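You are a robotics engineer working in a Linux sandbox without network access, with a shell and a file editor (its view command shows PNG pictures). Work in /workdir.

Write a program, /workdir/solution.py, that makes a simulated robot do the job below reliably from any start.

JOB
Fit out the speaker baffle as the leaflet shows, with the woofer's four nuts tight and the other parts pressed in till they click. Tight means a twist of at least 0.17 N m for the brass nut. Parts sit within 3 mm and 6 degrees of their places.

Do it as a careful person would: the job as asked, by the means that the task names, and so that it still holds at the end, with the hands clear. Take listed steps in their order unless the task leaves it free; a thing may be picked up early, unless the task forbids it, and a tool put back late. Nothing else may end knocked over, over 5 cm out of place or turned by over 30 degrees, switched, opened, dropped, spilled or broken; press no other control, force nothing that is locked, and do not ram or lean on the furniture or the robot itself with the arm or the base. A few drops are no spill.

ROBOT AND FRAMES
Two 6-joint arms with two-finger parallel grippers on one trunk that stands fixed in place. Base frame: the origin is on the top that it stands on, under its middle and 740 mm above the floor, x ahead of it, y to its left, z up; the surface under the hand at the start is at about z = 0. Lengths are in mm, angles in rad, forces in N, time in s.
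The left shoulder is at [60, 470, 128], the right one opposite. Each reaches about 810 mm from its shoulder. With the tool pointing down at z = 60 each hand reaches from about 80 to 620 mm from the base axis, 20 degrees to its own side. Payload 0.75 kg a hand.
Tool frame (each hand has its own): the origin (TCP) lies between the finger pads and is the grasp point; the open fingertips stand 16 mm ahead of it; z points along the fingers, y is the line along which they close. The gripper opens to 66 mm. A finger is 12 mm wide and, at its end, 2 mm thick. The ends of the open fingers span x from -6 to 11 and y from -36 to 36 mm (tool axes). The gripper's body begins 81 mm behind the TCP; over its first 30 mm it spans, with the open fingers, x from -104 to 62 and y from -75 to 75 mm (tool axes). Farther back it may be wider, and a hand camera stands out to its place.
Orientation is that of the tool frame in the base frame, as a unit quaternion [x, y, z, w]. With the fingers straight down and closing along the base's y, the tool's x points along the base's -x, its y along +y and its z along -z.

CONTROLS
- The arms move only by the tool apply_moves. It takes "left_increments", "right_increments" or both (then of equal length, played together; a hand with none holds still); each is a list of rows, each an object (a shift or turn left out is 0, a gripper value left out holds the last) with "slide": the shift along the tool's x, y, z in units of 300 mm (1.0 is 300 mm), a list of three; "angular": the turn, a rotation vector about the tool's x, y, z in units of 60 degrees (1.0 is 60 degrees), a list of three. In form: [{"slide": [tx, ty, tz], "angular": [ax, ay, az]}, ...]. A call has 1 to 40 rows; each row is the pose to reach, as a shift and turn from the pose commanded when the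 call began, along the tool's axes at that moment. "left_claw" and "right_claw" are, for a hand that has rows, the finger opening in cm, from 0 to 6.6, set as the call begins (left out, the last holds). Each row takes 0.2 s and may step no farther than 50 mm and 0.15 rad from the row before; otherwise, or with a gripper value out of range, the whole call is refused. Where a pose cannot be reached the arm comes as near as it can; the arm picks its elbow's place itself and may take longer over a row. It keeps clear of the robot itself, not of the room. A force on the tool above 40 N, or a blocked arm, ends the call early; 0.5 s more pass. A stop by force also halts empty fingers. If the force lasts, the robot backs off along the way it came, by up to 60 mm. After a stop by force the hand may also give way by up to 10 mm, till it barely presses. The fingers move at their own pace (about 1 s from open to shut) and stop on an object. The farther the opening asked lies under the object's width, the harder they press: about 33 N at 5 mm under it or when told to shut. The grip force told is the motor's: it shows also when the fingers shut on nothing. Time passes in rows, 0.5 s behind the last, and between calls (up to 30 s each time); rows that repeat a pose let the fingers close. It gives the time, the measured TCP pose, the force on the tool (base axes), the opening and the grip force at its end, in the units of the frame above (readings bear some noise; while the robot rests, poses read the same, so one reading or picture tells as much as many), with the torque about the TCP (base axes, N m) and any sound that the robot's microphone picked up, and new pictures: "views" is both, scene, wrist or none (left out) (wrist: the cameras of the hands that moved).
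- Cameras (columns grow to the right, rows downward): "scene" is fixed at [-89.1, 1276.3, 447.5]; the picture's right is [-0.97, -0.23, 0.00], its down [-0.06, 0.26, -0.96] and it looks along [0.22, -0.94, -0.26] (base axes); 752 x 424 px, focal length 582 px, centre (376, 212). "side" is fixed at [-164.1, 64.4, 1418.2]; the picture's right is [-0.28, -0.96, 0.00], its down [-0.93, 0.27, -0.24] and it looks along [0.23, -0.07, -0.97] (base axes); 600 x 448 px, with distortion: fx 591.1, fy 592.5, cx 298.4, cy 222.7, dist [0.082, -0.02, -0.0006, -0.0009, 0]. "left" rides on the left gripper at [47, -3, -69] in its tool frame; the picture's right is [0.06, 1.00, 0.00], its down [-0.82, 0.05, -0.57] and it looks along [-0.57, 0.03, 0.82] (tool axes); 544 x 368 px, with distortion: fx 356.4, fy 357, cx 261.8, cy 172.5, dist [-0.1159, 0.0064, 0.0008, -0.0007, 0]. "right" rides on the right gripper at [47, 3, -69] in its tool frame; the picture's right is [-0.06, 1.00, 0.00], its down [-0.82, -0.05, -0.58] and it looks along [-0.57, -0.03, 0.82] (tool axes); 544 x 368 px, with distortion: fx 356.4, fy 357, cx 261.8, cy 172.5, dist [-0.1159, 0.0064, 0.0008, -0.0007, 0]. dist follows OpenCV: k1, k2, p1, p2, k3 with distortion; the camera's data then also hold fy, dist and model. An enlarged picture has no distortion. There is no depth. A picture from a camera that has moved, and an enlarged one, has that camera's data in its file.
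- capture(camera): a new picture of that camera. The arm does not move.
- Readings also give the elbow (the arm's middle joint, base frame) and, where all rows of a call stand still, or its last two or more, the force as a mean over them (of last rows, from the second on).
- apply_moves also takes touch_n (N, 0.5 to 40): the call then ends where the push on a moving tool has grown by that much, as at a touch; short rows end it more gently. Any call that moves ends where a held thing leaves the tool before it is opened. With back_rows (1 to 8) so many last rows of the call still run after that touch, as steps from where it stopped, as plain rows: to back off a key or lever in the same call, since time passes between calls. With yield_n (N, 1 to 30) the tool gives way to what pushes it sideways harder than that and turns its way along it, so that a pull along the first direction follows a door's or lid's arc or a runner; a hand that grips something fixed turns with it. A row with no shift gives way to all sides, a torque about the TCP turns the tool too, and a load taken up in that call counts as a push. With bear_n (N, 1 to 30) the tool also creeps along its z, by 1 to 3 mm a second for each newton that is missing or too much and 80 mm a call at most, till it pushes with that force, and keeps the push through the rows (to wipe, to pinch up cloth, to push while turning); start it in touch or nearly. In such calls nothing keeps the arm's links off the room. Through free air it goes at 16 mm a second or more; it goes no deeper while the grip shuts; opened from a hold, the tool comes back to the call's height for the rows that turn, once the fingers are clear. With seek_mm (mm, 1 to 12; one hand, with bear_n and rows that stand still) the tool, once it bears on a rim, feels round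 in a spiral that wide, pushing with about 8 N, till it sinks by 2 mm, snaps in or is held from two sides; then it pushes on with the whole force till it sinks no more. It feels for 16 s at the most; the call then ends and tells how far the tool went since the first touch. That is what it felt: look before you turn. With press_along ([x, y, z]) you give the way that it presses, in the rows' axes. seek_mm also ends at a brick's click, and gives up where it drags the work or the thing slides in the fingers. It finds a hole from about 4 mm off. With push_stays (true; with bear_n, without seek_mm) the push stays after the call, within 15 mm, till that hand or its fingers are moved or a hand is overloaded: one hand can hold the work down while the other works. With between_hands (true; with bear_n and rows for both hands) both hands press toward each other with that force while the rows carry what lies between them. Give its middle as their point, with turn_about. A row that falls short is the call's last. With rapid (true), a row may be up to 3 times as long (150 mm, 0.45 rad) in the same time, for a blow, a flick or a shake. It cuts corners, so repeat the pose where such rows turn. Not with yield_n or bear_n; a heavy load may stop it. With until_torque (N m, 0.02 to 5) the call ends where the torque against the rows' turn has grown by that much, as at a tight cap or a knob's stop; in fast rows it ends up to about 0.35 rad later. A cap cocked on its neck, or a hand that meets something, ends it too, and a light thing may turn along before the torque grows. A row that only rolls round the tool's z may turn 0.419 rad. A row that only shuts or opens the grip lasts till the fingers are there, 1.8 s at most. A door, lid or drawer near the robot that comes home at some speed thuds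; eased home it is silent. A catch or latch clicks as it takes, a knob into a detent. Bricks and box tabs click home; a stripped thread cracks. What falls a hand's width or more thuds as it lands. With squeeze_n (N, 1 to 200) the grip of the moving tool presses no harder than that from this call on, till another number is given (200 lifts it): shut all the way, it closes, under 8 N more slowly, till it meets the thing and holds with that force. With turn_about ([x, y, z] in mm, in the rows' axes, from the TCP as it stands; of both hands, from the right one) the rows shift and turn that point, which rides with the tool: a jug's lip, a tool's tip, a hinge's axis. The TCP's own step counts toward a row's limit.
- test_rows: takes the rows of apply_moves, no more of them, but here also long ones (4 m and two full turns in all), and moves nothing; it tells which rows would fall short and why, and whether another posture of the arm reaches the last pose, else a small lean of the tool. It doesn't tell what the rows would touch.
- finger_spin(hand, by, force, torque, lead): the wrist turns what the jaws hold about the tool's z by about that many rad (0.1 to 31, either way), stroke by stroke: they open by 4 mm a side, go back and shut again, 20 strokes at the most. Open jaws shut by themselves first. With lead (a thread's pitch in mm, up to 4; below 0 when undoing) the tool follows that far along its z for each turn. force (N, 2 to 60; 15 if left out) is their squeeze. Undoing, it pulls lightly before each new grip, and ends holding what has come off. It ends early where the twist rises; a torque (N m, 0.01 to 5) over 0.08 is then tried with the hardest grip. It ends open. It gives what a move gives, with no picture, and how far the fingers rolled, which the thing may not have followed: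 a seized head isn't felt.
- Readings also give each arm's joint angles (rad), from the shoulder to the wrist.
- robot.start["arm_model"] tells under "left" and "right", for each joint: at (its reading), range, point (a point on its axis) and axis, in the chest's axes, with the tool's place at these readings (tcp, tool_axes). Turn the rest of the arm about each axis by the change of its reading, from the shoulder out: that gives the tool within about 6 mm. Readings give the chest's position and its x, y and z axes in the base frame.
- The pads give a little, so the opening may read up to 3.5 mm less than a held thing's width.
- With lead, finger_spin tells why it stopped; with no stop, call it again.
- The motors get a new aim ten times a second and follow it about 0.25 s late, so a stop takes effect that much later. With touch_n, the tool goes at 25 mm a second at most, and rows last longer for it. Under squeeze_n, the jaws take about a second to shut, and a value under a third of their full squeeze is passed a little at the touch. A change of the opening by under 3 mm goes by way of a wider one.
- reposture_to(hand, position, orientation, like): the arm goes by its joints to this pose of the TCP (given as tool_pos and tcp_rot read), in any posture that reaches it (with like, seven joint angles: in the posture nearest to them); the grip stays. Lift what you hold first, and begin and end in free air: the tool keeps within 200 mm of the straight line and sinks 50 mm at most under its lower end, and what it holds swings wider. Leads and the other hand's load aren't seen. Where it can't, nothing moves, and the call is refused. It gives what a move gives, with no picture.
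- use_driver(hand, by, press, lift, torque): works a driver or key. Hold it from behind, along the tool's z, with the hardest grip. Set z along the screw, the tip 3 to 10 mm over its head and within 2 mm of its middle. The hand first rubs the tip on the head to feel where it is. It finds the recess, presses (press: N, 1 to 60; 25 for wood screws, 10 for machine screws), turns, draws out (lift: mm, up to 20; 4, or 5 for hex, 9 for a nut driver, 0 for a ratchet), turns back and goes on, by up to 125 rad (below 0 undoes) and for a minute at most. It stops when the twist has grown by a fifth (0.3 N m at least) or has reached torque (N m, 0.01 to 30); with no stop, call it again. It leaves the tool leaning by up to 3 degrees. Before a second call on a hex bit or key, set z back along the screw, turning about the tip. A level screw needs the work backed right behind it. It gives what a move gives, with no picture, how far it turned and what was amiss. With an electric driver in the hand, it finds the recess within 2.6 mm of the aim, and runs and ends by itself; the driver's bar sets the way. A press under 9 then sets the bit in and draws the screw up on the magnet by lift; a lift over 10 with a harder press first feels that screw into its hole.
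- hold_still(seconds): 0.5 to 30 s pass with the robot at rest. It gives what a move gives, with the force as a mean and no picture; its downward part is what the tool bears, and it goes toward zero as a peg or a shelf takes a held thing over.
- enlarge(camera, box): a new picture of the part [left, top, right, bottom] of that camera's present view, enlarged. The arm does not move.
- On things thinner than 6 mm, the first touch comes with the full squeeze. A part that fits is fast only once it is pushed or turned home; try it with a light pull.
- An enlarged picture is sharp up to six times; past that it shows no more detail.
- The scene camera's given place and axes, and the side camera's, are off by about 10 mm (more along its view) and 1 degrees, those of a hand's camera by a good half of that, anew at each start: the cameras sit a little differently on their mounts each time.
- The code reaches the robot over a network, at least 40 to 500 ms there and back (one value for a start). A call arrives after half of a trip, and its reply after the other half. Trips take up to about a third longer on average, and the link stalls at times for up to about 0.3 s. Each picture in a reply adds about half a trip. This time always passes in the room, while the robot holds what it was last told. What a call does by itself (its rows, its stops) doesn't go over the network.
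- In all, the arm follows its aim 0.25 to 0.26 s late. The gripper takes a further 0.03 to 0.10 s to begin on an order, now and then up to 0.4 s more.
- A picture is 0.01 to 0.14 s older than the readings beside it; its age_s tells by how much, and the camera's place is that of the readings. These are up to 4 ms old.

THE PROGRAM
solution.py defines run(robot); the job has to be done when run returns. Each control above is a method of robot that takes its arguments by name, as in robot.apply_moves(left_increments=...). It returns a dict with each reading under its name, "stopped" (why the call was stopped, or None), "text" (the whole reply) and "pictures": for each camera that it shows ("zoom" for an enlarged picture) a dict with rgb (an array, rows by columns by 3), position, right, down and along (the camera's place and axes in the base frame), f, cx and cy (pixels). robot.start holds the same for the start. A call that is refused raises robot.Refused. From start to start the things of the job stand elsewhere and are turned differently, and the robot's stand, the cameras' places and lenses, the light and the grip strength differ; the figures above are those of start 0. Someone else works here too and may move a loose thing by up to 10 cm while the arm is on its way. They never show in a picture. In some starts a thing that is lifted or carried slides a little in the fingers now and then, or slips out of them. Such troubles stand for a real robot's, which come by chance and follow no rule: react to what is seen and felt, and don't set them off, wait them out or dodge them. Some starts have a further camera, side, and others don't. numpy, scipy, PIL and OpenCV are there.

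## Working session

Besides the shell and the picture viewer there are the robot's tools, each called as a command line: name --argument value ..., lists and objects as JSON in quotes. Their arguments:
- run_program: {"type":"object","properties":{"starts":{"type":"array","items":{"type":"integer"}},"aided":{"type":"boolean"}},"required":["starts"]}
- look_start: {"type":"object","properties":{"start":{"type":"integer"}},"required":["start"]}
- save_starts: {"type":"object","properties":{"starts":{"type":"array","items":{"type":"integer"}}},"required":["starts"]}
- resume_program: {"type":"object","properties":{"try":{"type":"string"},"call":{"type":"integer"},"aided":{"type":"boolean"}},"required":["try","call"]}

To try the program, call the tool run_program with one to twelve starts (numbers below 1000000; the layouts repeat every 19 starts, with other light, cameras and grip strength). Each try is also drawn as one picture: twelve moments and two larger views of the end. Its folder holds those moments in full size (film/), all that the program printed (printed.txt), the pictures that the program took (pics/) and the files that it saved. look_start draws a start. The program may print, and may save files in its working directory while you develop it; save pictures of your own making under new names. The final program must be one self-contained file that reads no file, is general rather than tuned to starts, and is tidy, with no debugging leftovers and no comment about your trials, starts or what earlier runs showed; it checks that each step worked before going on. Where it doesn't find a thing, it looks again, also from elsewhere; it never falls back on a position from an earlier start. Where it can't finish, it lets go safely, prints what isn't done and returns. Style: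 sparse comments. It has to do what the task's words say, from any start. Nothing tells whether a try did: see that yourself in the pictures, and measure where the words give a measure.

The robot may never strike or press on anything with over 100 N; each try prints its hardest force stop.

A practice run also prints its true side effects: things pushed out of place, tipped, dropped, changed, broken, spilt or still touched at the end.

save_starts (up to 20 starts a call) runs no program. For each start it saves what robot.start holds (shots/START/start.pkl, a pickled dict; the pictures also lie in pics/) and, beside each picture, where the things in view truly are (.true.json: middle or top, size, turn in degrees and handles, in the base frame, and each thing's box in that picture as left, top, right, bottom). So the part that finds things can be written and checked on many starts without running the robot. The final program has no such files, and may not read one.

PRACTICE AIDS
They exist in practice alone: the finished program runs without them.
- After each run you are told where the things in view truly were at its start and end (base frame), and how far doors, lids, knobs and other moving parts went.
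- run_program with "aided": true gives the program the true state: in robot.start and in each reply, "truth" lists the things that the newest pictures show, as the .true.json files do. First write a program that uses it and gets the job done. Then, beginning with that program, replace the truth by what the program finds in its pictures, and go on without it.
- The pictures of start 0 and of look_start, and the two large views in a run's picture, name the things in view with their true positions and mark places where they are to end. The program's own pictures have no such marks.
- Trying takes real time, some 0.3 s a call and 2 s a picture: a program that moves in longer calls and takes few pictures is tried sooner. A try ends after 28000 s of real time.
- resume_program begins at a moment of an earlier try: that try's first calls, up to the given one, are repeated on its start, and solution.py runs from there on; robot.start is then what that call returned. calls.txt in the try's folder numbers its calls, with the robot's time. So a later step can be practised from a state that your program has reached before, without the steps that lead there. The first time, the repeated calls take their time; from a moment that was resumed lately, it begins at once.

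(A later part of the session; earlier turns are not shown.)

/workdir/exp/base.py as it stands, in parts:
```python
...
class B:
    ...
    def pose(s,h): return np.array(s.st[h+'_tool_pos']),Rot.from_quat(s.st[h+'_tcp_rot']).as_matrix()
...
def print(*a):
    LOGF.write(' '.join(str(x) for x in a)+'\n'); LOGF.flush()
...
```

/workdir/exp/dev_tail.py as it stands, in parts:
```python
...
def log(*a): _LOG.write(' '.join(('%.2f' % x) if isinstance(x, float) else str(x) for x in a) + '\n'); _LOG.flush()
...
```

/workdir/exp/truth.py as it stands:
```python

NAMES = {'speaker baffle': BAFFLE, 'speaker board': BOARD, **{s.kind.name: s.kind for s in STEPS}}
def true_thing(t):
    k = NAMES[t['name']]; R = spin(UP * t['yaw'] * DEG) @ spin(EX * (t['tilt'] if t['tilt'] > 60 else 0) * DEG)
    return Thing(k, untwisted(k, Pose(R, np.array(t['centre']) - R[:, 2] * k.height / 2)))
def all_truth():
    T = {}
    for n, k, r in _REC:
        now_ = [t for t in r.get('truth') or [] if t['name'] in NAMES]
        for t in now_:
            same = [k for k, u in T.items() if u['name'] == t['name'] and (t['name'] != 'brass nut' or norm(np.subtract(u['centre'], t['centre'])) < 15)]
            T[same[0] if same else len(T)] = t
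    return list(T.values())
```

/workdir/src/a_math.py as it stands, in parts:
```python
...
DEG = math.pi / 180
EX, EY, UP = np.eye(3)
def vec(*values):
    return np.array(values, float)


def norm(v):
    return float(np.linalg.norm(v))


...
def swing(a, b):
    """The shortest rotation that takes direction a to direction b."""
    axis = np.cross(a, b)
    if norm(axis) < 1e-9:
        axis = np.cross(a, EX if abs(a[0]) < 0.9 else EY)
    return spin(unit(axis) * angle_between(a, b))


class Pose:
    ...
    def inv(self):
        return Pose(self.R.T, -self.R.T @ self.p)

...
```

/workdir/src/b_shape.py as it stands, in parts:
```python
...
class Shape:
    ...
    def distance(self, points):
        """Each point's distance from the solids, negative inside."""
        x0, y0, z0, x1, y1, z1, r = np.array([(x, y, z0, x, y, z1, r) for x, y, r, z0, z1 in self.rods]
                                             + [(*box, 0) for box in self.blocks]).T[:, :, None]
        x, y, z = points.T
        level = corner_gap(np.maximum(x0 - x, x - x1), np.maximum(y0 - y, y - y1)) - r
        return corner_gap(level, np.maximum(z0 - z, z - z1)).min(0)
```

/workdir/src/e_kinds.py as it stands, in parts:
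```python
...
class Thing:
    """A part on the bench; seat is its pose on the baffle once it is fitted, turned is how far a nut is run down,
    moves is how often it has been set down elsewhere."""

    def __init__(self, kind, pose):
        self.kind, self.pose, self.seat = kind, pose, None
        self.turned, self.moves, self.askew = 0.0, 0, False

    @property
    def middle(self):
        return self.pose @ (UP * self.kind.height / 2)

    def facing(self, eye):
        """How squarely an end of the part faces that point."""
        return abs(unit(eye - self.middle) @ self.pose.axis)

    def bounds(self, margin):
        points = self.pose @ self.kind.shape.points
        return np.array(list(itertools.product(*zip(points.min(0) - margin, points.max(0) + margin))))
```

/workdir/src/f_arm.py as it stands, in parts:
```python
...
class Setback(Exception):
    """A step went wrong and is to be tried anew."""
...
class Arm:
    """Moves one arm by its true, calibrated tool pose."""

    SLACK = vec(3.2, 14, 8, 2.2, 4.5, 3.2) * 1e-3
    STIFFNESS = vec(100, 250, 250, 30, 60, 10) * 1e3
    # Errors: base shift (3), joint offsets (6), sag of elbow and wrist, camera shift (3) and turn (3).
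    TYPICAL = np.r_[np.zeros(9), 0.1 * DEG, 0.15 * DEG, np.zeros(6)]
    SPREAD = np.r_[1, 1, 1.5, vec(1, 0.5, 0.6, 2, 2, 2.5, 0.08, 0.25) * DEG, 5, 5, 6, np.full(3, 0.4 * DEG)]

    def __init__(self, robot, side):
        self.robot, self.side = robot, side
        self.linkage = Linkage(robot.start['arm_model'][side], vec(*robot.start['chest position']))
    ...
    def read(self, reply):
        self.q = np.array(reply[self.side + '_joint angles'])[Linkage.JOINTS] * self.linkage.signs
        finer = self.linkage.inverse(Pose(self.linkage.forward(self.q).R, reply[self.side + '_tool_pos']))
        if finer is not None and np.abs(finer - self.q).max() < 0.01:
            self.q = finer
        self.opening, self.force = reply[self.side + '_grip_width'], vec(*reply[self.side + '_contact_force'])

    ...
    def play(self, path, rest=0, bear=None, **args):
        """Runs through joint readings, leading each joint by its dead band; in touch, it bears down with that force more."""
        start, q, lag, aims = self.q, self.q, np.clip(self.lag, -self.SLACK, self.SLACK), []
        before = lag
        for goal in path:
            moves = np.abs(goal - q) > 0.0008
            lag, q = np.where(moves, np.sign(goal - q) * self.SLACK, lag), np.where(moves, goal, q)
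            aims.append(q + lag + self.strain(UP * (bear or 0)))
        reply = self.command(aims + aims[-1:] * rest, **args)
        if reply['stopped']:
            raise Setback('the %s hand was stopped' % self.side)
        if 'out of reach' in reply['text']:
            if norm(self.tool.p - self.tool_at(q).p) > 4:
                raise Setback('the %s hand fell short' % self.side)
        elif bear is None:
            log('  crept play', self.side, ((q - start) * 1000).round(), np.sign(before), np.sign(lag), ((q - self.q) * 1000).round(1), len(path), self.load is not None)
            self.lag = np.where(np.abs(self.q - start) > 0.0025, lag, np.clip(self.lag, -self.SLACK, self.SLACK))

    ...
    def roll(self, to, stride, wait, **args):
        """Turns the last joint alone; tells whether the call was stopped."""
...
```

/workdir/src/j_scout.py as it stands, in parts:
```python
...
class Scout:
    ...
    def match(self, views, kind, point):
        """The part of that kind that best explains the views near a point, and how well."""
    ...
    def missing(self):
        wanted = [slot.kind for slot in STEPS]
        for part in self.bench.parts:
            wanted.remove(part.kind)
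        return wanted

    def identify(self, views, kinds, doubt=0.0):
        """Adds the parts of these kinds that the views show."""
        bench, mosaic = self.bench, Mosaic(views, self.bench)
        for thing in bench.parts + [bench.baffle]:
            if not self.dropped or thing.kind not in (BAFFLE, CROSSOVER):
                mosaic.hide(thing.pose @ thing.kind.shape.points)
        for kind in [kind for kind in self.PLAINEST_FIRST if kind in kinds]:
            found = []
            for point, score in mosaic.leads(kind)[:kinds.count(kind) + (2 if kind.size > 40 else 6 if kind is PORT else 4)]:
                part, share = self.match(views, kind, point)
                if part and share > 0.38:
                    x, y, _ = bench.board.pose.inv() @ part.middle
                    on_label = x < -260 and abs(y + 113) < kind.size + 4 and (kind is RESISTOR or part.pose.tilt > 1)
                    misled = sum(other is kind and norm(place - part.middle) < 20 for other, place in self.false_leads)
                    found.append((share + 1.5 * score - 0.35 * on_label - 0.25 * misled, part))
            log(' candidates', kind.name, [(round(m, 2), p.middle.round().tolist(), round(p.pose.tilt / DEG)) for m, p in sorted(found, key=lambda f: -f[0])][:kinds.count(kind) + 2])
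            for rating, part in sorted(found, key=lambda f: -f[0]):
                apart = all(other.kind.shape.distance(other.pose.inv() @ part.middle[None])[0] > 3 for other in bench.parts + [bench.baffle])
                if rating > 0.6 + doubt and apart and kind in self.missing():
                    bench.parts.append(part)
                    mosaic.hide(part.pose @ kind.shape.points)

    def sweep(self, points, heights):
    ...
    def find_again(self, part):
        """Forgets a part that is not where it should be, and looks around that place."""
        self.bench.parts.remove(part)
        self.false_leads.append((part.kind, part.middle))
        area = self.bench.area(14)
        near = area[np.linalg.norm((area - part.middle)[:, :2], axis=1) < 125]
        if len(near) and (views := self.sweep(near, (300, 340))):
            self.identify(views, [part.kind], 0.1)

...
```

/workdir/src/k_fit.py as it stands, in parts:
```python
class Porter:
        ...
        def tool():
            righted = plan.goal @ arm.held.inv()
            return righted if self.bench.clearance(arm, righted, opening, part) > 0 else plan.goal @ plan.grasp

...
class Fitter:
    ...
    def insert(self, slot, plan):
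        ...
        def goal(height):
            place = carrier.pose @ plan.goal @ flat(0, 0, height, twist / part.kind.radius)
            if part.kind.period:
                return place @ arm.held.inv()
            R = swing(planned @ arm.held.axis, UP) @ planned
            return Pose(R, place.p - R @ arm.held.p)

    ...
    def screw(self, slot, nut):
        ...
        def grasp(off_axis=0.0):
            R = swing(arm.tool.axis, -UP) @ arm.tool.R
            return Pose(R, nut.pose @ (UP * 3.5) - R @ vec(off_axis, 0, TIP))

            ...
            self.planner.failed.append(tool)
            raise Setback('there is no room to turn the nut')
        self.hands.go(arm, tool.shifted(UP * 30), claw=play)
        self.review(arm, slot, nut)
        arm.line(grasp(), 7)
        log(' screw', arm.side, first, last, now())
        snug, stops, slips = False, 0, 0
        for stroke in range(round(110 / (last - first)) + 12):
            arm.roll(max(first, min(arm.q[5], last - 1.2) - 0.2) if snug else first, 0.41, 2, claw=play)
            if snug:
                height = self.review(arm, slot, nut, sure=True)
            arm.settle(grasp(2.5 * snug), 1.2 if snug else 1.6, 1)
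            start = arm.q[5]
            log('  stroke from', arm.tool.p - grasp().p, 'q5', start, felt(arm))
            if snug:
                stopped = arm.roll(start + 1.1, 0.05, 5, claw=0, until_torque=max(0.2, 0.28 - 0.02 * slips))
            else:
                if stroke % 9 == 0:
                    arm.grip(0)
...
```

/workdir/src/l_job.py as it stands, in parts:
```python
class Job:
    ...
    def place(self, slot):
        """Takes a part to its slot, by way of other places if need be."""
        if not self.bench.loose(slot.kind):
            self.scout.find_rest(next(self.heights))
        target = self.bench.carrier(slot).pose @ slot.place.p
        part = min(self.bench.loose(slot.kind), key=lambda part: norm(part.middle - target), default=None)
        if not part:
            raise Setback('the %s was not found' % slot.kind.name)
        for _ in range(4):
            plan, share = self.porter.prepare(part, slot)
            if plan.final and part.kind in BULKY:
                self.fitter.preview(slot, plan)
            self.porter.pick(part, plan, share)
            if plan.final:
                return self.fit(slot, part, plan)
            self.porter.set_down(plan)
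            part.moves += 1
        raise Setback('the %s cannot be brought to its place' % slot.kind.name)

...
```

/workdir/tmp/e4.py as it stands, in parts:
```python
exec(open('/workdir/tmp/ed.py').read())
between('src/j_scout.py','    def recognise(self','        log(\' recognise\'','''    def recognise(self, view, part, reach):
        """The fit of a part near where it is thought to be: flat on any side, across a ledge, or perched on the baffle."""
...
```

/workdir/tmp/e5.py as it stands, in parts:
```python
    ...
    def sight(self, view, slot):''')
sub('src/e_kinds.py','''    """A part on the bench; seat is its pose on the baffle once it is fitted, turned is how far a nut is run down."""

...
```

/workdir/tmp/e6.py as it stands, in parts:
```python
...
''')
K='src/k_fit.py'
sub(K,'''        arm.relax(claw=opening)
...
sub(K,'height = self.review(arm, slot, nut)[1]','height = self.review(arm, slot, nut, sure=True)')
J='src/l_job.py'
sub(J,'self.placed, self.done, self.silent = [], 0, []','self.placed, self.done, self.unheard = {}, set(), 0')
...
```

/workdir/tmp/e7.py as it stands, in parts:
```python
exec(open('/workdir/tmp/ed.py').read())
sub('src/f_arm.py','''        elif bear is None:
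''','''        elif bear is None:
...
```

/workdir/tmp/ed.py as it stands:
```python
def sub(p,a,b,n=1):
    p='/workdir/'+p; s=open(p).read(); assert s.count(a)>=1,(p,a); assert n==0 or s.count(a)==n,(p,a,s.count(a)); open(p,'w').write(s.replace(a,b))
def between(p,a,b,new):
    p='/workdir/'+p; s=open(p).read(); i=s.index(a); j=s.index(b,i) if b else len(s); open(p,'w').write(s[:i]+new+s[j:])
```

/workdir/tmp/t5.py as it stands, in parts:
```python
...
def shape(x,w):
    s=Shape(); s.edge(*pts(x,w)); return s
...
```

```bash
cd /workdir; python3 - <<'E'
import re,glob,numpy as np
np.set_printoptions(precision=1,suppress=True,linewidth=200)
for f in sorted(glob.glob('runs/028_*/out.txt')):
    R={'left':[],'right':[]}
    for l in open(f,errors='ignore'):
        m=re.match(r'  crept play (\w+) \[(.*?)\] \[(.*?)\] \[(.*?)\] \[(.*?)\] (\d+) (\w+)',l)
        if m and m[7]=='False': R[m[1]].append([np.array(m[i].split(),float) for i in (2,3,4,5)])
    for s in R:
        A=np.array(R[s])
        if len(A)<40: continue
        out=[];sd=[];bias=[]
        for j in range(6):
            k=(np.abs(A[:,0,j])>2)&(np.abs(A[:,0,j])<60)
            sg=A[k,2,j]; r=A[k,3,j]
            up,dn=np.median(r[sg>0]),np.median(r[sg<0]); out.append((up-dn)/2); bias.append((up+dn)/2); sd.append(np.median(np.abs(r-np.where(sg>0,up,dn))))
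        print(f[5:17],s[0],len(A),'short',np.array(out),'bias',np.array(bias),'mad',np.array(sd))
E
```

```text
028_start57/ l 119 short [-1.1  2.5 -0.7 -1.  -2.3 -1.8] bias [-0.6 -0.1  0.2  0.   0.2  0.7] mad [2.  2.  2.2 2.5 2.  5. ]
028_start57/ r 69 short [-2.6  2.7  0.7 -1.8 -1.1 -1.9] bias [ 0.8 -3.4 -1.2  0.5  0.4 -2. ] mad [1.6 3.8 3.2 2.  2.3 4.3]
028_start60/ l 217 short [-1.8  1.3 -0.2 -1.  -2.9 -2.3] bias [ 0.4 -0.7 -0.7 -0.5  0.2  3.6] mad [1.6 2.  1.9 3.  3.1 4.6]
028_start61/ l 209 short [-1.1  0.5 -1.2  0.1 -1.2 -2.1] bias [ 0.5 -1.5 -0.2  0.3  0.1  1.1] mad [2.2 2.7 2.1 3.1 3.4 5.3]
028_start61/ r 47 short [-1.8  4.8 -3.3 -1.4 -1.8 -1.8] bias [-0.1 -6.3 -0.6 -0.1 -1.2 -1.5] mad [1.5 2.3 2.7 6.7 4.8 3.7]
028_start65/ l 212 short [-2.   1.2  0.7 -1.1 -0.7 -1.4] bias [ 0.7 -0.2 -0.3  0.8 -0.2 -0.2] mad [2.4 2.8 2.4 3.1 2.9 3.7]
028_start66/ r 223 short [-0.8  1.9  0.5 -1.  -2.2 -4. ] bias [-0.7 -1.3  0.7 -0.1  0.1  0.8] mad [1.1 2.5 3.  3.2 3.1 4.1]
028_start68/ l 116 short [-0.1  2.  -2.8 -0.8 -1.9 -3.1] bias [-0.3 -0.4  0.6  1.2 -1.   1.1] mad [1.  2.  2.4 2.9 3.  3.1]
028_start68/ r 70 short [-1.4  5.2 -1.7 -2.8 -1.7 -3.3] bias [-0.9 -2.3  2.3  0.3 -0.8 -0.9] mad [1.8 4.6 2.6 3.4 2.5 3.9]
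028_start70/ l 94 short [-1.2  0.4 -0.4 -3.6 -1.9  0.6] bias [-1.  -0.3 -0.3 -3.9 -0.6  2.2] mad [2.  2.2 3.1 3.6 2.7 2.5]
028_start70/ r 383 short [-1.6  1.1 -2.6  0.  -3.3 -2.2] bias [-0.2 -1.1 -0.1 -0.5 -0.6  0.7] mad [1.5 2.8 2.5 3.  3.  4.8]
028_start71/ l 196 short [-1.7  3.  -1.8  0.6 -1.7 -2.2] bias [ 0.  -0.7  0.6 -0.  -0.9  0.5] mad [1.5 2.9 3.4 2.9 3.  3.1]
028_start71/ r 89 short [-1.6  3.7 -1.   0.5 -2.1 -3.5] bias [-0.8 -4.7  0.2 -1.1 -0.3  2.2] mad [1.6 4.9 4.  4.3 3.4 3.6]
028_start72/ r 199 short [-2.   2.1 -0.4 -1.  -1.3 -1.5] bias [-0.1 -0.9  0.2  0.  -0.6  2.2] mad [2.3 3.4 3.3 3.  3.7 3.5]
028_start75/ l 197 short [-2.4  0.7 -2.9 -0.8 -2.9 -1. ] bias [-0.4 -1.1  0.5  0.  -0.7  1.3] mad [2.  3.5 3.5 2.8 3.  3.6]
```

```bash
cd /workdir; python3 - <<'E'
exec(open('tmp/ed.py').read())
sub('src/f_arm.py',"vec(3.2, 14, 8, 2.2, 4.5, 3.2)","vec(2.3, 14.5, 7.3, 1.7, 3.2, 2)")
sub('src/f_arm.py',"        before = lag\n","")
between('src/f_arm.py',"            log('  crept play'","            self.lag = np.where(np.abs(self.q - start)","")
sub('src/k_fit.py',"R = swing(planned @ arm.held.axis, UP) @ planned","R = swing(planned @ arm.held.axis, place.axis) @ planned")
sub('src/k_fit.py',"R = swing(arm.tool.axis, -UP) @ arm.tool.R","R = swing(arm.tool.axis, -nut.pose.axis) @ arm.tool.R")
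sub('src/k_fit.py','''            arm.roll(max(first, min(arm.q[5], last - 1.2) - 0.2) if snug else first, 0.41, 2, claw=play)
            if snug:
''','''            pulled = norm((arm.tool.p - grasp().p)[:2]) > 3 and stroke > 0
            arm.roll(max(first, min(arm.q[5], last - 1.2) - 0.2) if snug else first, 0.41, 2, claw=play)
            if snug or pulled:
''')
sub('src/e_kinds.py','''    moves is how often it has been set down elsewhere."""''','''    moves is how often it has been set down elsewhere and tries how often the hand has gone for it."""''')
sub('src/e_kinds.py',"self.turned, self.moves, self.askew = 0.0, 0, False","self.turned, self.moves, self.tries, self.askew = 0.0, 0, 0, False")
sub('src/l_job.py','''            raise Setback('the %s was not found' % slot.kind.name)
''','''            raise Setback('the %s was not found' % slot.kind.name)
        part.tries += 1
        if part.tries > 4:
            self.scout.find_again(part)
            raise Setback('the %s was not taken' % slot.kind.name)
''')
between('src/j_scout.py',"                    misled = sum(","                    bench.parts.append(part)",'''                    misled = sum(other is kind and norm(place - part.middle) < 20 for other, place in self.false_leads)
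                    rating = share + 1.5 * score - 0.35 * on_label
                    if rating > (0.7 + 0.25 * misled if wary else 0.6):
                        found.append((rating - 0.25 * misled, part))
            log(' candidates', kind.name, [(round(float(m), 2), p.middle.round().tolist(), round(p.pose.tilt / DEG)) for m, p in sorted(found, key=lambda f: -f[0])][:kinds.count(kind) + 2])
            for _, part in sorted(found, key=lambda f: -f[0]):
                gaps = [other.kind.shape.distance(other.pose.inv() @ part.middle[None])[0] for other in bench.parts + [bench.baffle]]
                if min(gaps) > 3 and kind in self.missing():
''')
sub('src/j_scout.py',"def identify(self, views, kinds, doubt=0.0):","def identify(self, views, kinds, wary=False):")
sub('src/j_scout.py',"self.identify(views, [part.kind], 0.1)","self.identify(views, [part.kind], wary=True)")
E
sed -n '/def identify/,/def sweep/p' src/j_scout.py; cat exp/short.py; ./dev.sh
```

```text
    def identify(self, views, kinds, wary=False):
        """Adds the parts of these kinds that the views show."""
        bench, mosaic = self.bench, Mosaic(views, self.bench)
        for thing in bench.parts + [bench.baffle]:
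            if not self.dropped or thing.kind not in (BAFFLE, CROSSOVER):
                mosaic.hide(thing.pose @ thing.kind.shape.points)
        for kind in [kind for kind in self.PLAINEST_FIRST if kind in kinds]:
            found = []
            for point, score in mosaic.leads(kind)[:kinds.count(kind) + (2 if kind.size > 40 else 6 if kind is PORT else 4)]:
                part, share = self.match(views, kind, point)
                if part and share > 0.38:
                    x, y, _ = bench.board.pose.inv() @ part.middle
                    on_label = x < -260 and abs(y + 113) < kind.size + 4 and (kind is RESISTOR or part.pose.tilt > 1)
                    misled = sum(other is kind and norm(place - part.middle) < 20 for other, place in self.false_leads)
                    rating = share + 1.5 * score - 0.35 * on_label
                    if rating > (0.7 + 0.25 * misled if wary else 0.6):
                        found.append((rating - 0.25 * misled, part))
            log(' candidates', kind.name, [(round(float(m), 2), p.middle.round().tolist(), round(p.pose.tilt / DEG)) for m, p in sorted(found, key=lambda f: -f[0])][:kinds.count(kind) + 2])
            for _, part in sorted(found, key=lambda f: -f[0]):
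                gaps = [other.kind.shape.distance(other.pose.inv() @ part.middle[None])[0] for other in bench.parts + [bench.baffle]]
                if min(gaps) > 3 and kind in self.missing():
                    bench.parts.append(part)
                    mosaic.hide(part.pose @ kind.shape.points)

    def sweep(self, points, heights):

Job.undone = lambda self: [slot for slot in STEPS[7:] if slot not in self.done or not self.placed[slot].seat]
2129 solution.py
```

```bash
cd /workdir && ls && wc -l src/*.py solution.py && cat dev.sh build.sh && ls runs | tail -12
```

```text
__pycache__
build.sh
dev.py
dev.sh
exp
lib.py
mont.py
pics
runs
shots
solution.py
src
src_old
start0
tmp
tools_m.py
    91 src/a_math.py
    94 src/b_shape.py
    47 src/c_kin.py
   189 src/d_view.py
   149 src/e_kinds.py
   388 src/f_arm.py
   140 src/g_bench.py
   152 src/h_plan.py
   134 src/i_hands.py
   230 src/j_scout.py
   329 src/k_fit.py
   118 src/l_job.py
  2129 solution.py
  4190 total
#!/bin/bash
cd /workdir && ./build.sh exp/dev_tail.py exp/truth.py exp/dev_run.py "$@"
#!/bin/bash
# build.sh [extra files]: solution.py = src/*.py + extras
cat src/*.py "$@" > solution.py && python3 -m py_compile solution.py && wc -l solution.py
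027_start50
027_start55
028_start57
028_start60
028_start61
028_start65
028_start66
028_start68
028_start70
028_start71
028_start72
028_start75
```

```bash
cd /workdir && cat src/f_arm.py src/i_hands.py
```

```text
TIP, OPEN, TRUNK = 15.7, 66.0, (-10, 0)
DOWN = np.diag([-1.0, 1.0, -1.0])
HOUSING = [(-60, -112), (-72, -108), (-85, -105), (-95, -100), (-106, -95), (-112, -106), (-118, -118), (-85, -140)]
BODY = np.array([(x, y, z) for x, z in HOUSING for y in range(-24, 25, 12)]
                + [(x, y, z) for x, z in ((50, -72), (62, -85), (50, -98)) for y in (-12, 0, 12)]
                + [(x, y, -81) for x in range(-35, 30, 16) for y in range(-75, 76, 15)]
                + [(x, y, -105) for x in (-35, 0, 28) for y in (-75, -40, 0, 40, 75)], float)


class Setback(Exception):
    """A step went wrong and is to be tried anew."""


class Astray(Setback):
    """The baffle is not where it was."""


def aim(yaw, lean=0.0):
    """A tool orientation: a lean above zero lifts the camera's side."""
    return spin(UP * yaw) @ DOWN @ spin(EY * lean)


def finger_points(opening, side, depths, margin=0.0):
    return np.array([(x, side * y, TIP + margin - d) for d in depths
                     for x in (-1 - 0.37 * d - margin, 3, 8.8 + 0.2 * d + margin)
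                     for y in (opening / 2 + 0.06 * d - margin, opening / 2 + 1.9 + 0.44 * d + margin)])


@functools.cache
def gripper_points(opening):
    depths = (0, 4, 9, 15, 22, 30, 40, 52, 65)
    return np.vstack([finger_points(opening, -1, depths), finger_points(opening, 1, depths), BODY])


def finger_shape(opening):
    shape = Shape()
    for side in (-1, 1):
        y = opening / 2 - 0.1
        near, far, outer = vec(8.8, y, TIP), vec(-1, y, TIP), vec(8.8, y + 1.9, TIP)
        for a, b in ((near, far), (far, far + vec(-13, 3.5, -35)), (outer, outer + vec(4.4, 9.7, -22))):
            shape.line((a + (b - a) * 0.1) * (1, side, 1), (a + (b - a) * 0.9) * (1, side, 1), 1.2)
    return shape


def increments(poses):
    return [{'slide': (pose.p / 300).tolist(), 'angular': (rotvec_of(pose.R) / (60 * DEG)).tolist()} for pose in poses]


class Arm:
    """Moves one arm by its true, calibrated tool pose."""

    SLACK = vec(2.3, 14.5, 7.3, 1.7, 3.2, 2) * 1e-3
    STIFFNESS = vec(100, 250, 250, 30, 60, 10) * 1e3
    # Errors: base shift (3), joint offsets (6), sag of elbow and wrist, camera shift (3) and turn (3).
    TYPICAL = np.r_[np.zeros(9), 0.1 * DEG, 0.15 * DEG, np.zeros(6)]
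    SPREAD = np.r_[1, 1, 1.5, vec(1, 0.5, 0.6, 2, 2, 2.5, 0.08, 0.25) * DEG, 5, 5, 6, np.full(3, 0.4 * DEG)]

    def __init__(self, robot, side):
        self.robot, self.side = robot, side
        self.linkage = Linkage(robot.start['arm_model'][side], vec(*robot.start['chest position']))
        self.errors, self.prior, self.trust = self.TYPICAL.copy(), self.TYPICAL.copy(), np.diag(self.SPREAD ** -2)
        self.lag, self.load, self.held, self.barred = np.zeros(6), None, None, []
        self.snaps = self.pops = 0
        self.read(robot.start)
        self.lens = picture = robot.start['pictures'][side]
        axes = Rotation.from_matrix(np.column_stack([picture['right'], picture['down'], picture['along']]))
        self.mount = self.linkage.forward(self.q).inv() @ Pose(axes.as_matrix(), picture['position'])

    def read(self, reply):
        self.q = np.array(reply[self.side + '_joint angles'])[Linkage.JOINTS] * self.linkage.signs
        finer = self.linkage.inverse(Pose(self.linkage.forward(self.q).R, reply[self.side + '_tool_pos']))
        if finer is not None and np.abs(finer - self.q).max() < 0.01:
            self.q = finer
        self.opening, self.force = reply[self.side + '_grip_width'], vec(*reply[self.side + '_contact_force'])

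    def bend(self, q, errors):
        elbow, wrist, axes, tool = self.linkage.links(q)
        hand = (wrist + tool.p) / 2
        moments = [np.cross(0.4 * (wrist - elbow) + hand - elbow, -UP), np.cross(hand - wrist, -UP)]
        torques = 9.81e-3 * vec(0, 0, moments[0] @ axes[2], moments[1] @ axes[3], moments[1] @ axes[4], 0)
        return errors[3:9] + torques * errors[[9, 9, 9, 10, 10, 10]]

    def tool_at(self, q, errors=None):
        errors = self.errors if errors is None else errors
        return self.linkage.forward(q + self.bend(q, errors)).shifted(errors[:3])

    def camera_at(self, q, errors=None):
        errors = self.errors if errors is None else errors
        return self.tool_at(q, errors) @ self.mount.nudged(errors[11:])

    @property
    def tool(self):
        return self.tool_at(self.q)

    @property
    def eye(self):
        return self.mount.nudged(self.errors[11:])

    def solve(self, tool, margin=0.0):
        q = self.linkage.inverse(tool.shifted(-self.errors[:3]), margin)
        return None if q is None else q - self.bend(q, self.errors)

    def reaches(self, tool):
        """Whether the arm gets there with some play left, and clear of itself."""
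        if any(norm(tool.minus(other) * (1, 1, 1, 100, 100, 100)) < 35 for other in self.barred):
            return False
        tool = tool.shifted(-self.errors[:3])
        q = self.linkage.inverse(tool, 0.1)
        if q is None or q[4] < 0.25 or q[2] - self.linkage.crank < 0.25 or abs(q[3]) > 1.5:
            return False
        elbow, wrist, _, _ = self.linkage.links(q)
        if np.linalg.norm(np.linspace(elbow, wrist, 12)[:, :2] - TRUNK, axis=1).min() < 55:
            return False
        points = tool @ BODY
        for a, b in ((self.linkage.shoulder, elbow), (elbow, wrist)):
            nearest = a + np.outer(np.clip((points - a) @ (b - a) / norm(b - a) ** 2, 0, 1), b - a)
            if np.linalg.norm(points - nearest, axis=1).min() < 55:
                return False
        return True

    def span(self, points):
        """How far out from the shoulder the points lie."""
        return np.linalg.norm((points - self.linkage.shoulder)[..., :2], axis=-1)

    def overload(self, tool, part):
        """By how much the shoulder reaches out too far to lift the part; only the woofer weighs enough."""
        lever = self.span(tool.p - 0.73 * self.linkage.hand * tool.axis)
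        return lever - 520 if part and part.kind is WOOFER else -math.inf

    def call(self, control, **args):
        try:
            reply = getattr(self.robot, control)(**args)
        except self.robot.Refused as refusal:
            log('REFUSED', refusal)
            raise Setback(str(refusal)) from None
        heard = reply.get('heard') or ''
        self.snaps, self.pops = self.snaps + heard.count('snap'), self.pops + heard.count('pop')
        return reply

    def rows(self, poses, claw=None, turn=0.145, **args):
        """Moves through poses given from the commanded one, in steps that the robot takes."""
        rows = []
        for a, b in zip([Pose()] + poses, poses):
            step = b.minus(a)
            n = math.ceil(max(norm(step[:3]) / 48, norm(step[3:]) / turn, 1))
            rows += [a.nudged(step * i / n) for i in range(1, n + 1)]
        args[self.side + '_increments'] = increments(rows)
        if claw is not None:
            args[self.side + '_claw'] = min(claw, OPEN) / 10
        reply = self.call('apply_moves', **args)
        self.read(reply)
        return reply

    def relative(self, aims):
        """The poses of these joint aims, seen from the commanded one; lag is how far that lies beyond the readings."""
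        back = self.linkage.forward(self.q + self.lag).inv()
        return [back @ self.linkage.forward(q) for q in aims]

    def admits(self, tool):
        """Asks the robot whether it lets the hand come that near to its base, and a little nearer."""
        tool = tool.shifted(unit((self.linkage.shoulder - tool.p) * (1, 1, 0)) * 3)
        way = [self.solve(tool.shifted(UP * up - tool.axis * back)) for up, back in ((50, 40), (0, 40), (0, 0))]
        if any(q is None for q in way):
            return False
        way = [self.q + (way[0] - self.q) * s for s in (0.25, 0.5, 0.75)] + way
        return 'short' not in self.call('test_rows', **{self.side + '_increments': increments(self.relative(way))})['text']

    def command(self, aims, **args):
        reply = self.rows(self.relative(aims), **args)
        self.lag = aims[-1] - self.q
        if reply['stopped'] or 'out of reach' in reply['text']:
            self.lag = np.zeros(6)
        return reply

    def play(self, path, rest=0, bear=None, **args):
        """Runs through joint readings, leading each joint by its dead band; in touch, it bears down with that force more."""
        start, q, lag, aims = self.q, self.q, np.clip(self.lag, -self.SLACK, self.SLACK), []
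        for goal in path:
            moves = np.abs(goal - q) > 0.0008
            lag, q = np.where(moves, np.sign(goal - q) * self.SLACK, lag), np.where(moves, goal, q)
            aims.append(q + lag + self.strain(UP * (bear or 0)))
        reply = self.command(aims + aims[-1:] * rest, **args)
        if reply['stopped']:
            raise Setback('the %s hand was stopped' % self.side)
        if 'out of reach' in reply['text']:
            if norm(self.tool.p - self.tool_at(q).p) > 4:
                raise Setback('the %s hand fell short' % self.side)
        elif bear is None:
            self.lag = np.where(np.abs(self.q - start) > 0.0025, lag, np.clip(self.lag, -self.SLACK, self.SLACK))

    def joints(self, tool):
        q = self.solve(tool)
        if q is None:
            raise Setback('the %s hand cannot reach there' % self.side)
        return q

    def route(self, start, goal, stride):
        """Joint readings along a straight line."""
        step = goal.minus(start)
        n = math.ceil(max(norm(step[:3]) / stride, norm(step[3:]) / 0.1, 1))
        return [self.joints(start.nudged(step * i / n)) for i in range(1, n + 1)]

    def follow(self, path, rest=1, **args):
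        steps = []
        for a, b in zip([self.q] + path, path):
            step = self.linkage.forward(b).minus(self.linkage.forward(a))
            n = math.ceil(max(norm(step[:3]) / 40, norm(step[3:]) / 0.125, 1))
            steps += [a + (b - a) * i / n for i in range(1, n + 1)]
        for i in range(0, len(steps), 32):
            self.play(steps[i:i + 32], rest if i + 32 >= len(steps) else 0, **args)

    def line(self, goal, stride=20, **args):
        self.follow(self.route(self.tool, goal, stride), **args)

    def settle(self, goal, within=1.2, upright=0.5):
        """Corrects the pose till it is near the goal, and tells how near."""
        for tries_left in range(4, -1, -1):
            miss = goal.minus(self.tool)
            gap = norm(miss[:3] * (1, 1, upright))
            if not tries_left or self.force[2] > 12 or (gap < within and norm(miss[3:]) < 0.012):
                return gap
            self.line(goal, 8)

    def bulk(self):
        """Points of the gripper and its load, in the tool's frame."""
        if not self.load:
            return gripper_points(OPEN)
        return np.vstack([gripper_points(round(self.opening)), self.held @ self.load.kind.shape.points[::3]])

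    def lowest(self, tool):
        return (tool @ self.bulk())[:, 2].min()

    def levelled(self, tool, level):
        """The pose with its lowest point at that level, and drawn in as far as the reach asks."""
        tool = tool.shifted(UP * (level - self.lowest(tool)))
        inward = unit((self.linkage.shoulder - tool.p) * (1, 1, 0))
        for pull in range(0, 120, 5):
            q = self.solve(tool.shifted(inward * pull))
            if q is not None and q[2] - self.linkage.crank > 0.15:
                return tool.shifted(inward * pull)
        return tool

    def raised(self, tool, level):
        return self.levelled(tool, max(level, self.lowest(tool)))

    def arc(self, start, goal, bow, stride):
        """Poses on the way that the joints take, bowed to the side."""
        a, b, aside = self.joints(start), self.joints(goal), unit(np.cross(goal.p - start.p, UP)) * bow

        def way(n):
            return [self.tool_at(a + (b - a) * s).shifted(aside * math.sin(math.pi * s)) for s in np.linspace(0, 1, n + 1)]

        steps = [after.minus(before) for before, after in itertools.pairwise(way(10))]
        return way(math.ceil(10 * max(max(norm(step[:3]) / stride, norm(step[3:]) / 0.12, 0.1) for step in steps)))

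    def roll(self, to, stride, wait, **args):
        """Turns the last joint alone; tells whether the call was stopped."""
        start = self.q + self.lag
        by = to - start[5]
        n = math.ceil(abs(by) / stride)
        reply = self.rows([Pose()] * wait + [Pose(spin(UP * by * i / n)) for i in range(1, n + 1)], turn=0.415, **args)
        self.lag = np.zeros(6) if reply['stopped'] else np.r_[start[:5], to] - self.q
        return reply['stopped'] or ''

    def strain(self, force):
        """How far the joints give under a force on the tool."""
        elbow, wrist, axes, tool = self.linkage.links(self.q + self.bend(self.q, self.errors))
        pivots = np.array([self.linkage.shoulder] * 2 + [elbow] + [wrist] * 3)
        return (np.cross(tool.p - pivots, -force) * axes).sum(1) / self.STIFFNESS

    def push(self, force):
        strain = self.strain(UP * force)
        self.command([self.q + strain + np.clip(strain * 3, -self.SLACK, self.SLACK)] * 2)

    def descend(self, goal, guided):
        """Creeps down over the goal and yields the force that it meets; it steers till it is at the guided height."""
        self.play([0.7 * self.q + 0.3 * self.joints(goal.shifted(UP * (self.tool.p[2] - goal.p[2] - 9)))])
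        friction, met, sunk = [], 0, 0
        for _ in range(50):
            z = self.tool.p[2]
            here, lower = (self.joints(goal.shifted(UP * (z - goal.p[2] - depth))) for depth in (0, 1))
            step, free = 1.5 * (lower - here), z - goal.p[2] > guided and met < 3
            if met > 3:
                # The joints give aslant, so the way that the tool has sunk under their strain is set straight.
                give = self.strain(UP * 3.5)
                step = give + sunk * (lower - here - give / (z - self.tool_at(self.q + give).p[2]))
            if self.command([self.q + self.lag + step + 0.3 * free * (here - self.q)])['stopped']:
                raise Setback('the %s hand was stopped' % self.side)
            if free or not friction:
                friction.append(self.force[2])
            sunk = (z - self.tool.p[2]) * (met > 3)
            met = self.force[2] - min(np.median(friction), 4.5)
            log('  crept', self.tool.p - goal.p, 'met', met, felt(self))
            yield met
            if self.force[2] > 32:
                return

    def relax(self, **args):
        self.command([self.q + np.clip(self.lag, -self.SLACK, self.SLACK) / 2], **args)

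    def feel_in(self):
        """Feels for the hole, then takes off the strain that this may leave."""
        down = -UP @ self.linkage.forward(self.q).R
        if not self.command([self.q + self.lag] * 5, bear_n=9, seek_mm=4, press_along=down.tolist())['stopped']:
            self.lag = self.strain(self.force)
            self.relax()

    def grip(self, opening):
        self.command([self.q + self.lag], claw=opening)

    def view(self, picture, q=None, opening=None):
        q = self.q if q is None else q
        view = View(picture, self.camera_at(q))
        for side in (-1, 1):
            view.cover(self.tool_at(q) @ finger_points(opening or self.opening, side, np.arange(0, 65, 8), 0.8))
        trace(self, view, q)
        return view

    def picture(self):
        return self.call('capture', camera=self.side)['pictures'][self.side]

    def look(self, points=None):
        """A new picture, enlarged to the given points."""
        if points is not None:
            whole = View(self.lens, self.camera_at(self.q))
            pixels = np.clip(whole.pixels(points), 0, whole.size)
            size = whole.size * np.clip((np.ptp(pixels, axis=0) / whole.size).max(), 0.2, 1)
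            if size[0] < 0.7 * whole.size[0]:
                corner = np.clip((pixels.min(0) + pixels.max(0) - size) / 2, 0, whole.size - size)
                reply = self.call('enlarge', camera=self.side, box=np.r_[corner, corner + size].round().astype(int).tolist())
                return self.view(reply['pictures']['zoom'])
        return self.view(self.picture())

    def viewpoint(self, point, R, distance, rise=6 * DEG):
        """The tool pose from which the camera sees the point a little above the fingers."""
        return Pose(R, point - R @ (self.eye @ (vec(0, -math.sin(rise), math.cos(rise)) * distance)))

    def find_fingers(self, pictures):
        """Tells from the open fingers' outline how the camera sits."""
        view = View(dict(self.lens, rgb=np.mean([p['rgb'] for p in pictures], axis=0)), self.mount)
        shape = finger_shape(OPEN)
        shade = cv2.GaussianBlur(np.log(view.rgb.max(2).astype(np.float32) + 8), (0, 0), 2)
        shifts = np.array(list(itertools.product(np.arange(-15, 16, 1.5), np.arange(-12, 13, 1.5), np.arange(-18, 19, 2))))
        pixels = view.pixels(shape.points)
        across = (view.pixels(shape.points + shape.tangents) - pixels)[:, ::-1] * (1, -1)
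        middles = view.pixels(vec(3, 36, TIP - 10) * np.c_[np.ones(len(pixels)), np.sign(shape.points[:, 1]), np.ones(len(pixels))])
        across *= 4 * np.sign(((pixels - middles) * across).sum(1, keepdims=True)) / np.linalg.norm(across, axis=1, keepdims=True)
        pixels = view.pixels(shape.points + shifts[:, None])
        contrast = np.clip(view.sample(shade, pixels + across) - view.sample(shade, pixels - across), -1, 0.7).mean(1)
        trust = trust_of(self.SPREAD[11:14], self.SPREAD[14:] / DEG)
        fit = view.fit([(shape, Pose())], Pose(p=shifts[contrast.argmax()]), (8, 5, 3, 3), trust, prior=Pose())
        lever = np.eye(6)
        lever[:3, 3:] = np.cross(self.mount.p, np.eye(3)).T
        self.prior[11:] = self.errors[11:] = (fit.pose.inv() @ self.mount).minus(self.mount)
        self.trust[11:, 11:] = trust + lever.T @ np.linalg.inv(np.linalg.inv(fit.info + trust) + np.linalg.inv(trust_of(0.4, 0.3))) @ lever


Sight = namedtuple('Sight', 'arm q seen weight')


def sight_of(arm, q, view, fit):
    """A measure of the baffle's pose relative to the camera, for the calibration."""
    spread = np.linalg.inv(fit.info + trust_of(50, 20)) * 2 + np.linalg.inv(trust_of(0.5, 0.1))
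    return Sight(arm, q, view.pose.inv() @ fit.pose, np.linalg.cholesky(np.linalg.inv(spread)).T)


def calibrate(arms, sights, guess):
    """Finds the arms' errors from sights of the resting baffle; gives its pose."""
    roots = [np.linalg.cholesky(arm.trust).T for arm in arms]

    def misfit(x):
        errors = dict(zip(arms, x[3:].reshape(len(arms), -1)))
        place = flat(x[0], x[1], BOARD_TOP, x[2])
        return np.concatenate([root @ (errors[arm] - arm.prior) for arm, root in zip(arms, roots)]
                              + [s.weight @ (s.arm.camera_at(s.q, errors[s.arm]) @ s.seen).minus(place) for s in sights])

    x = np.concatenate([guess.p[:2], [guess.yaw]] + [arm.errors for arm in arms])
    scale = np.concatenate([[5, 5, 0.02]] + [Arm.SPREAD] * len(arms))
    for loss in ('linear', 'soft_l1'):
        x = optimize.least_squares(misfit, x, x_scale=scale, loss=loss, f_scale=2, max_nfev=12).x
    log('misfit', np.abs(misfit(x)).mean(), np.abs(misfit(x)).max())
    if np.abs(misfit(x)).mean() > 3:
        raise Setback('the sights of the baffle disagree')
    for arm, errors in zip(arms, x[3:].reshape(len(arms), -1)):
        arm.errors = errors
    return flat(x[0], x[1], BOARD_TOP, x[2])


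Shot = namedtuple('Shot', 'arm q picture')


class Hands:
    """Brings one hand at a time over the bench, to work or to look."""

    ROOM = 15

    def __init__(self, arms, bench):
        self.arms, self.bench, self.out = arms, bench, list(arms)

    def headroom(self, arm, tool, level):
        """The lowest level, from the given one up, at which the hand has room at this place, and how much it has there."""
        found = []
        while not found or found[-1][1] < self.ROOM and level < 250:
            lifted = arm.levelled(tool, level)
            room = min(self.bench.room(lifted @ arm.bulk(), arm.load), 10 - self.bench.pinch(lifted), self.ROOM)
            found.append((level, -1 if arm.solve(lifted) is None else room))
            level += max(self.ROOM + 1 - room, 8)
        return max(found, key=lambda f: round(f[1]))

    def crossing(self, arm, goal, bow):
        """The room on a bowed way to the goal, how far a load could fall from it, and its joint readings."""
        floor = self.ROOM + 1 if arm.load else 85 if self.bench.parts else 165
        tools = arm.arc(arm.raised(arm.tool, floor), arm.raised(goal, floor), bow, 22 if arm.load else 38)
        levels, rooms = np.array([self.headroom(arm, tool, floor if arm.load and 0 < i < len(tools) - 1 else max(floor, arm.lowest(tool)))
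                                  for i, tool in enumerate(tools)]).T
        apart = np.abs(np.subtract.outer(*[np.arange(len(tools))] * 2))
        levels = (levels - 20 * np.maximum(apart - 1, 0)).max(1)
        tools = [arm.levelled(tool, level) for tool, level in zip(tools, levels)]
        places = np.array([tool @ (UP * TIP) for tool in tools])
        ground = self.bench.ground(places) if arm.load else 0
        fall = levels - ground + 40 * (ground > BOARD_TOP) + 100 * (places[:, 0] < 0)
        path = arm.route(arm.tool, tools[0], 25) + [arm.joints(tool) for tool in tools[1:]] + arm.route(tools[-1], goal, 20)
        return min(rooms.min(), 25 - max(arm.overload(tool, arm.load) for tool in tools)), fall.sum(), path

    def travel(self, arm, goal, **args):
        """Goes there by a way that has room; a load is carried low over the bench."""
        step = goal.minus(arm.tool)
        if norm(step[:2]) < 25 and norm(step[3:]) < 0.2:
            return arm.line(goal, rest=2, **args)
        ways = []
        for bow in (0, 60, -60, 130, -130):
            with contextlib.suppress(Setback):
                ways.append(self.crossing(arm, goal, bow))
            if ways and ways[-1][0] >= self.ROOM and not arm.load:
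                break
        room, _, path = max(ways, key=lambda way: (way[0] // 4, -way[1]), default=(-1, 0, None))
        if room < 0:
            raise Setback('the %s hand has no way there' % arm.side)
        arm.follow(path, rest=2, **args)

    def park(self, arm):
        self.travel(arm, Pose(aim(0, 20 * DEG), arm.linkage.shoulder * (1, 0.93, 0) + (210, 0, 250)), claw=OPEN)
        self.out.remove(arm)

    def go(self, arm, goal, **args):
        for other in [other for other in self.out if other is not arm]:
            self.park(other)
        self.out = [arm]
        try:
            self.travel(arm, goal, **args)
        except Setback:
            arm.barred += [] if arm.load else [goal]
            raise

    def shoot(self, arm, tools):
        """Takes a picture from each pose, the nearest first."""
        tools, shots = list(tools), []
        while tools:
            tool = min(tools, key=lambda tool: np.abs((arm.solve(tool) - arm.q) * (1.5, 1, 1, 1, 1, 1)).max())
            tools.remove(tool)
            with contextlib.suppress(Setback):
                self.go(arm, tool, claw=OPEN)
                shots.append(Shot(arm, arm.q, arm.picture()))
        return shots

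    def stations(self, arm, heights):
        """Poses from which the hand's camera looks down on the bench."""
        for heading, radius, roll, lean, z in itertools.product(
                np.arange(-135, 136, 15) * DEG, range(140, 541, 80), (0, 90, -90, 150, -150), (10, 28), heights):
            R = aim(heading + roll * DEG, lean * DEG)
            eye = arm.linkage.shoulder * (1, 1, 0) + (radius * math.cos(heading), radius * math.sin(heading), z)
            tool = Pose(R, eye - R @ arm.eye.p)
            if eye[0] > 60 and self.bench.clearance(arm, tool) > 25:
                yield tool

    def coverage(self, points, times, heights):
        """For each arm, poses that together show each point so many times."""
        choices, seen, ease = [], [], []
        for arm in self.arms:
            view = arm.view(arm.lens, opening=OPEN)
            view.blind = cv2.dilate(view.blind, np.ones((41, 41)))
            for tool in self.stations(arm, heights):
                view.pose = tool @ arm.eye
                rays = view.pose.p - points
                choices.append((arm, tool))
                seen.append(view.sees(view.pixels(points), 22) & (np.hypot(*rays[:, :2].T) < 0.8 * rays[:, 2]))
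                ease.append(1 / (1 + 0.25 * abs(arm.solve(tool)[5])))
        seen, ease, need = np.array(seen, np.float32), np.array(ease), np.full(len(points), float(times))
        chosen = {arm: [] for arm in self.arms}
        while (gain := seen @ need ** 2 * ease).max() > 0.012 * len(points):
            arm, tool = choices[gain.argmax()]
            chosen[arm].append(tool)
            need = np.maximum(need - seen[gain.argmax()], 0)
            ease *= [other is not arm or norm(pose.minus(tool) * (1, 1, 1, 60, 60, 60)) > 70 for other, pose in choices]
        return chosen

    def circle(self, arm, point):
        """Four poses that show the point from postures as unlike as can be."""
        tools = [arm.viewpoint(point, aim(yaw * DEG, lean * DEG), distance)
                 for yaw, lean, distance in itertools.product(range(0, 360, 30), (-25, -5, 15, 35), (240, 320, 400))]
        postures = [(tool, arm.solve(tool)) for tool in tools if arm.lowest(tool) > 125 and self.bench.clearance(arm, tool) > 30]
        postures = sorted([p for p in postures if abs(p[1][5]) < 2.2], key=lambda p: norm(p[0].p - point))[:60]
        chosen = sorted(postures, key=lambda p: norm(p[1] - arm.q))[:1]
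        for _ in range(3 if chosen else 0):
            chosen.append(max(postures, key=lambda p: min(norm((p[1] - q) * (2, 2, 2, 1, 1, 0.5)) for _, q in chosen)))
        return [tool for tool, _ in chosen]

    def outlook(self, arm, thing, like=None):
        """The best pose for a close look at a part, one that shows an end of it; like is the orientation to keep near."""
        distance = 125 + 1.5 * thing.kind.size
        choices = [aim(yaw * DEG, lean * DEG) for yaw, lean in itertools.product(range(-180, 180, 20), range(-36, 37, 12))]
        found = []
        for R, far in itertools.product(choices + ([] if like is None else [like]), (0, 70)):
            tool = arm.viewpoint(thing.middle, R, distance + far, 12 * DEG)
            steep = angle_between(tool @ arm.eye.p - thing.middle, UP)
            if steep < 50 * DEG and arm.reaches(tool):
                turn = abs(arm.solve(tool)[5]) * 0.2 if like is None else norm(rotvec_of(R @ like.T)) * 0.5
                found.append((abs(steep - 20 * DEG) + turn + far / 100 + 5 * max(0, 0.5 - thing.facing(tool @ arm.eye.p)), tool))
        tools = (tool for _, tool in sorted(found, key=lambda f: f[0]))
        return next((tool for tool in tools if self.bench.clearance(arm, tool) > 12 and self.bench.pinch(tool) < -8), None)
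```

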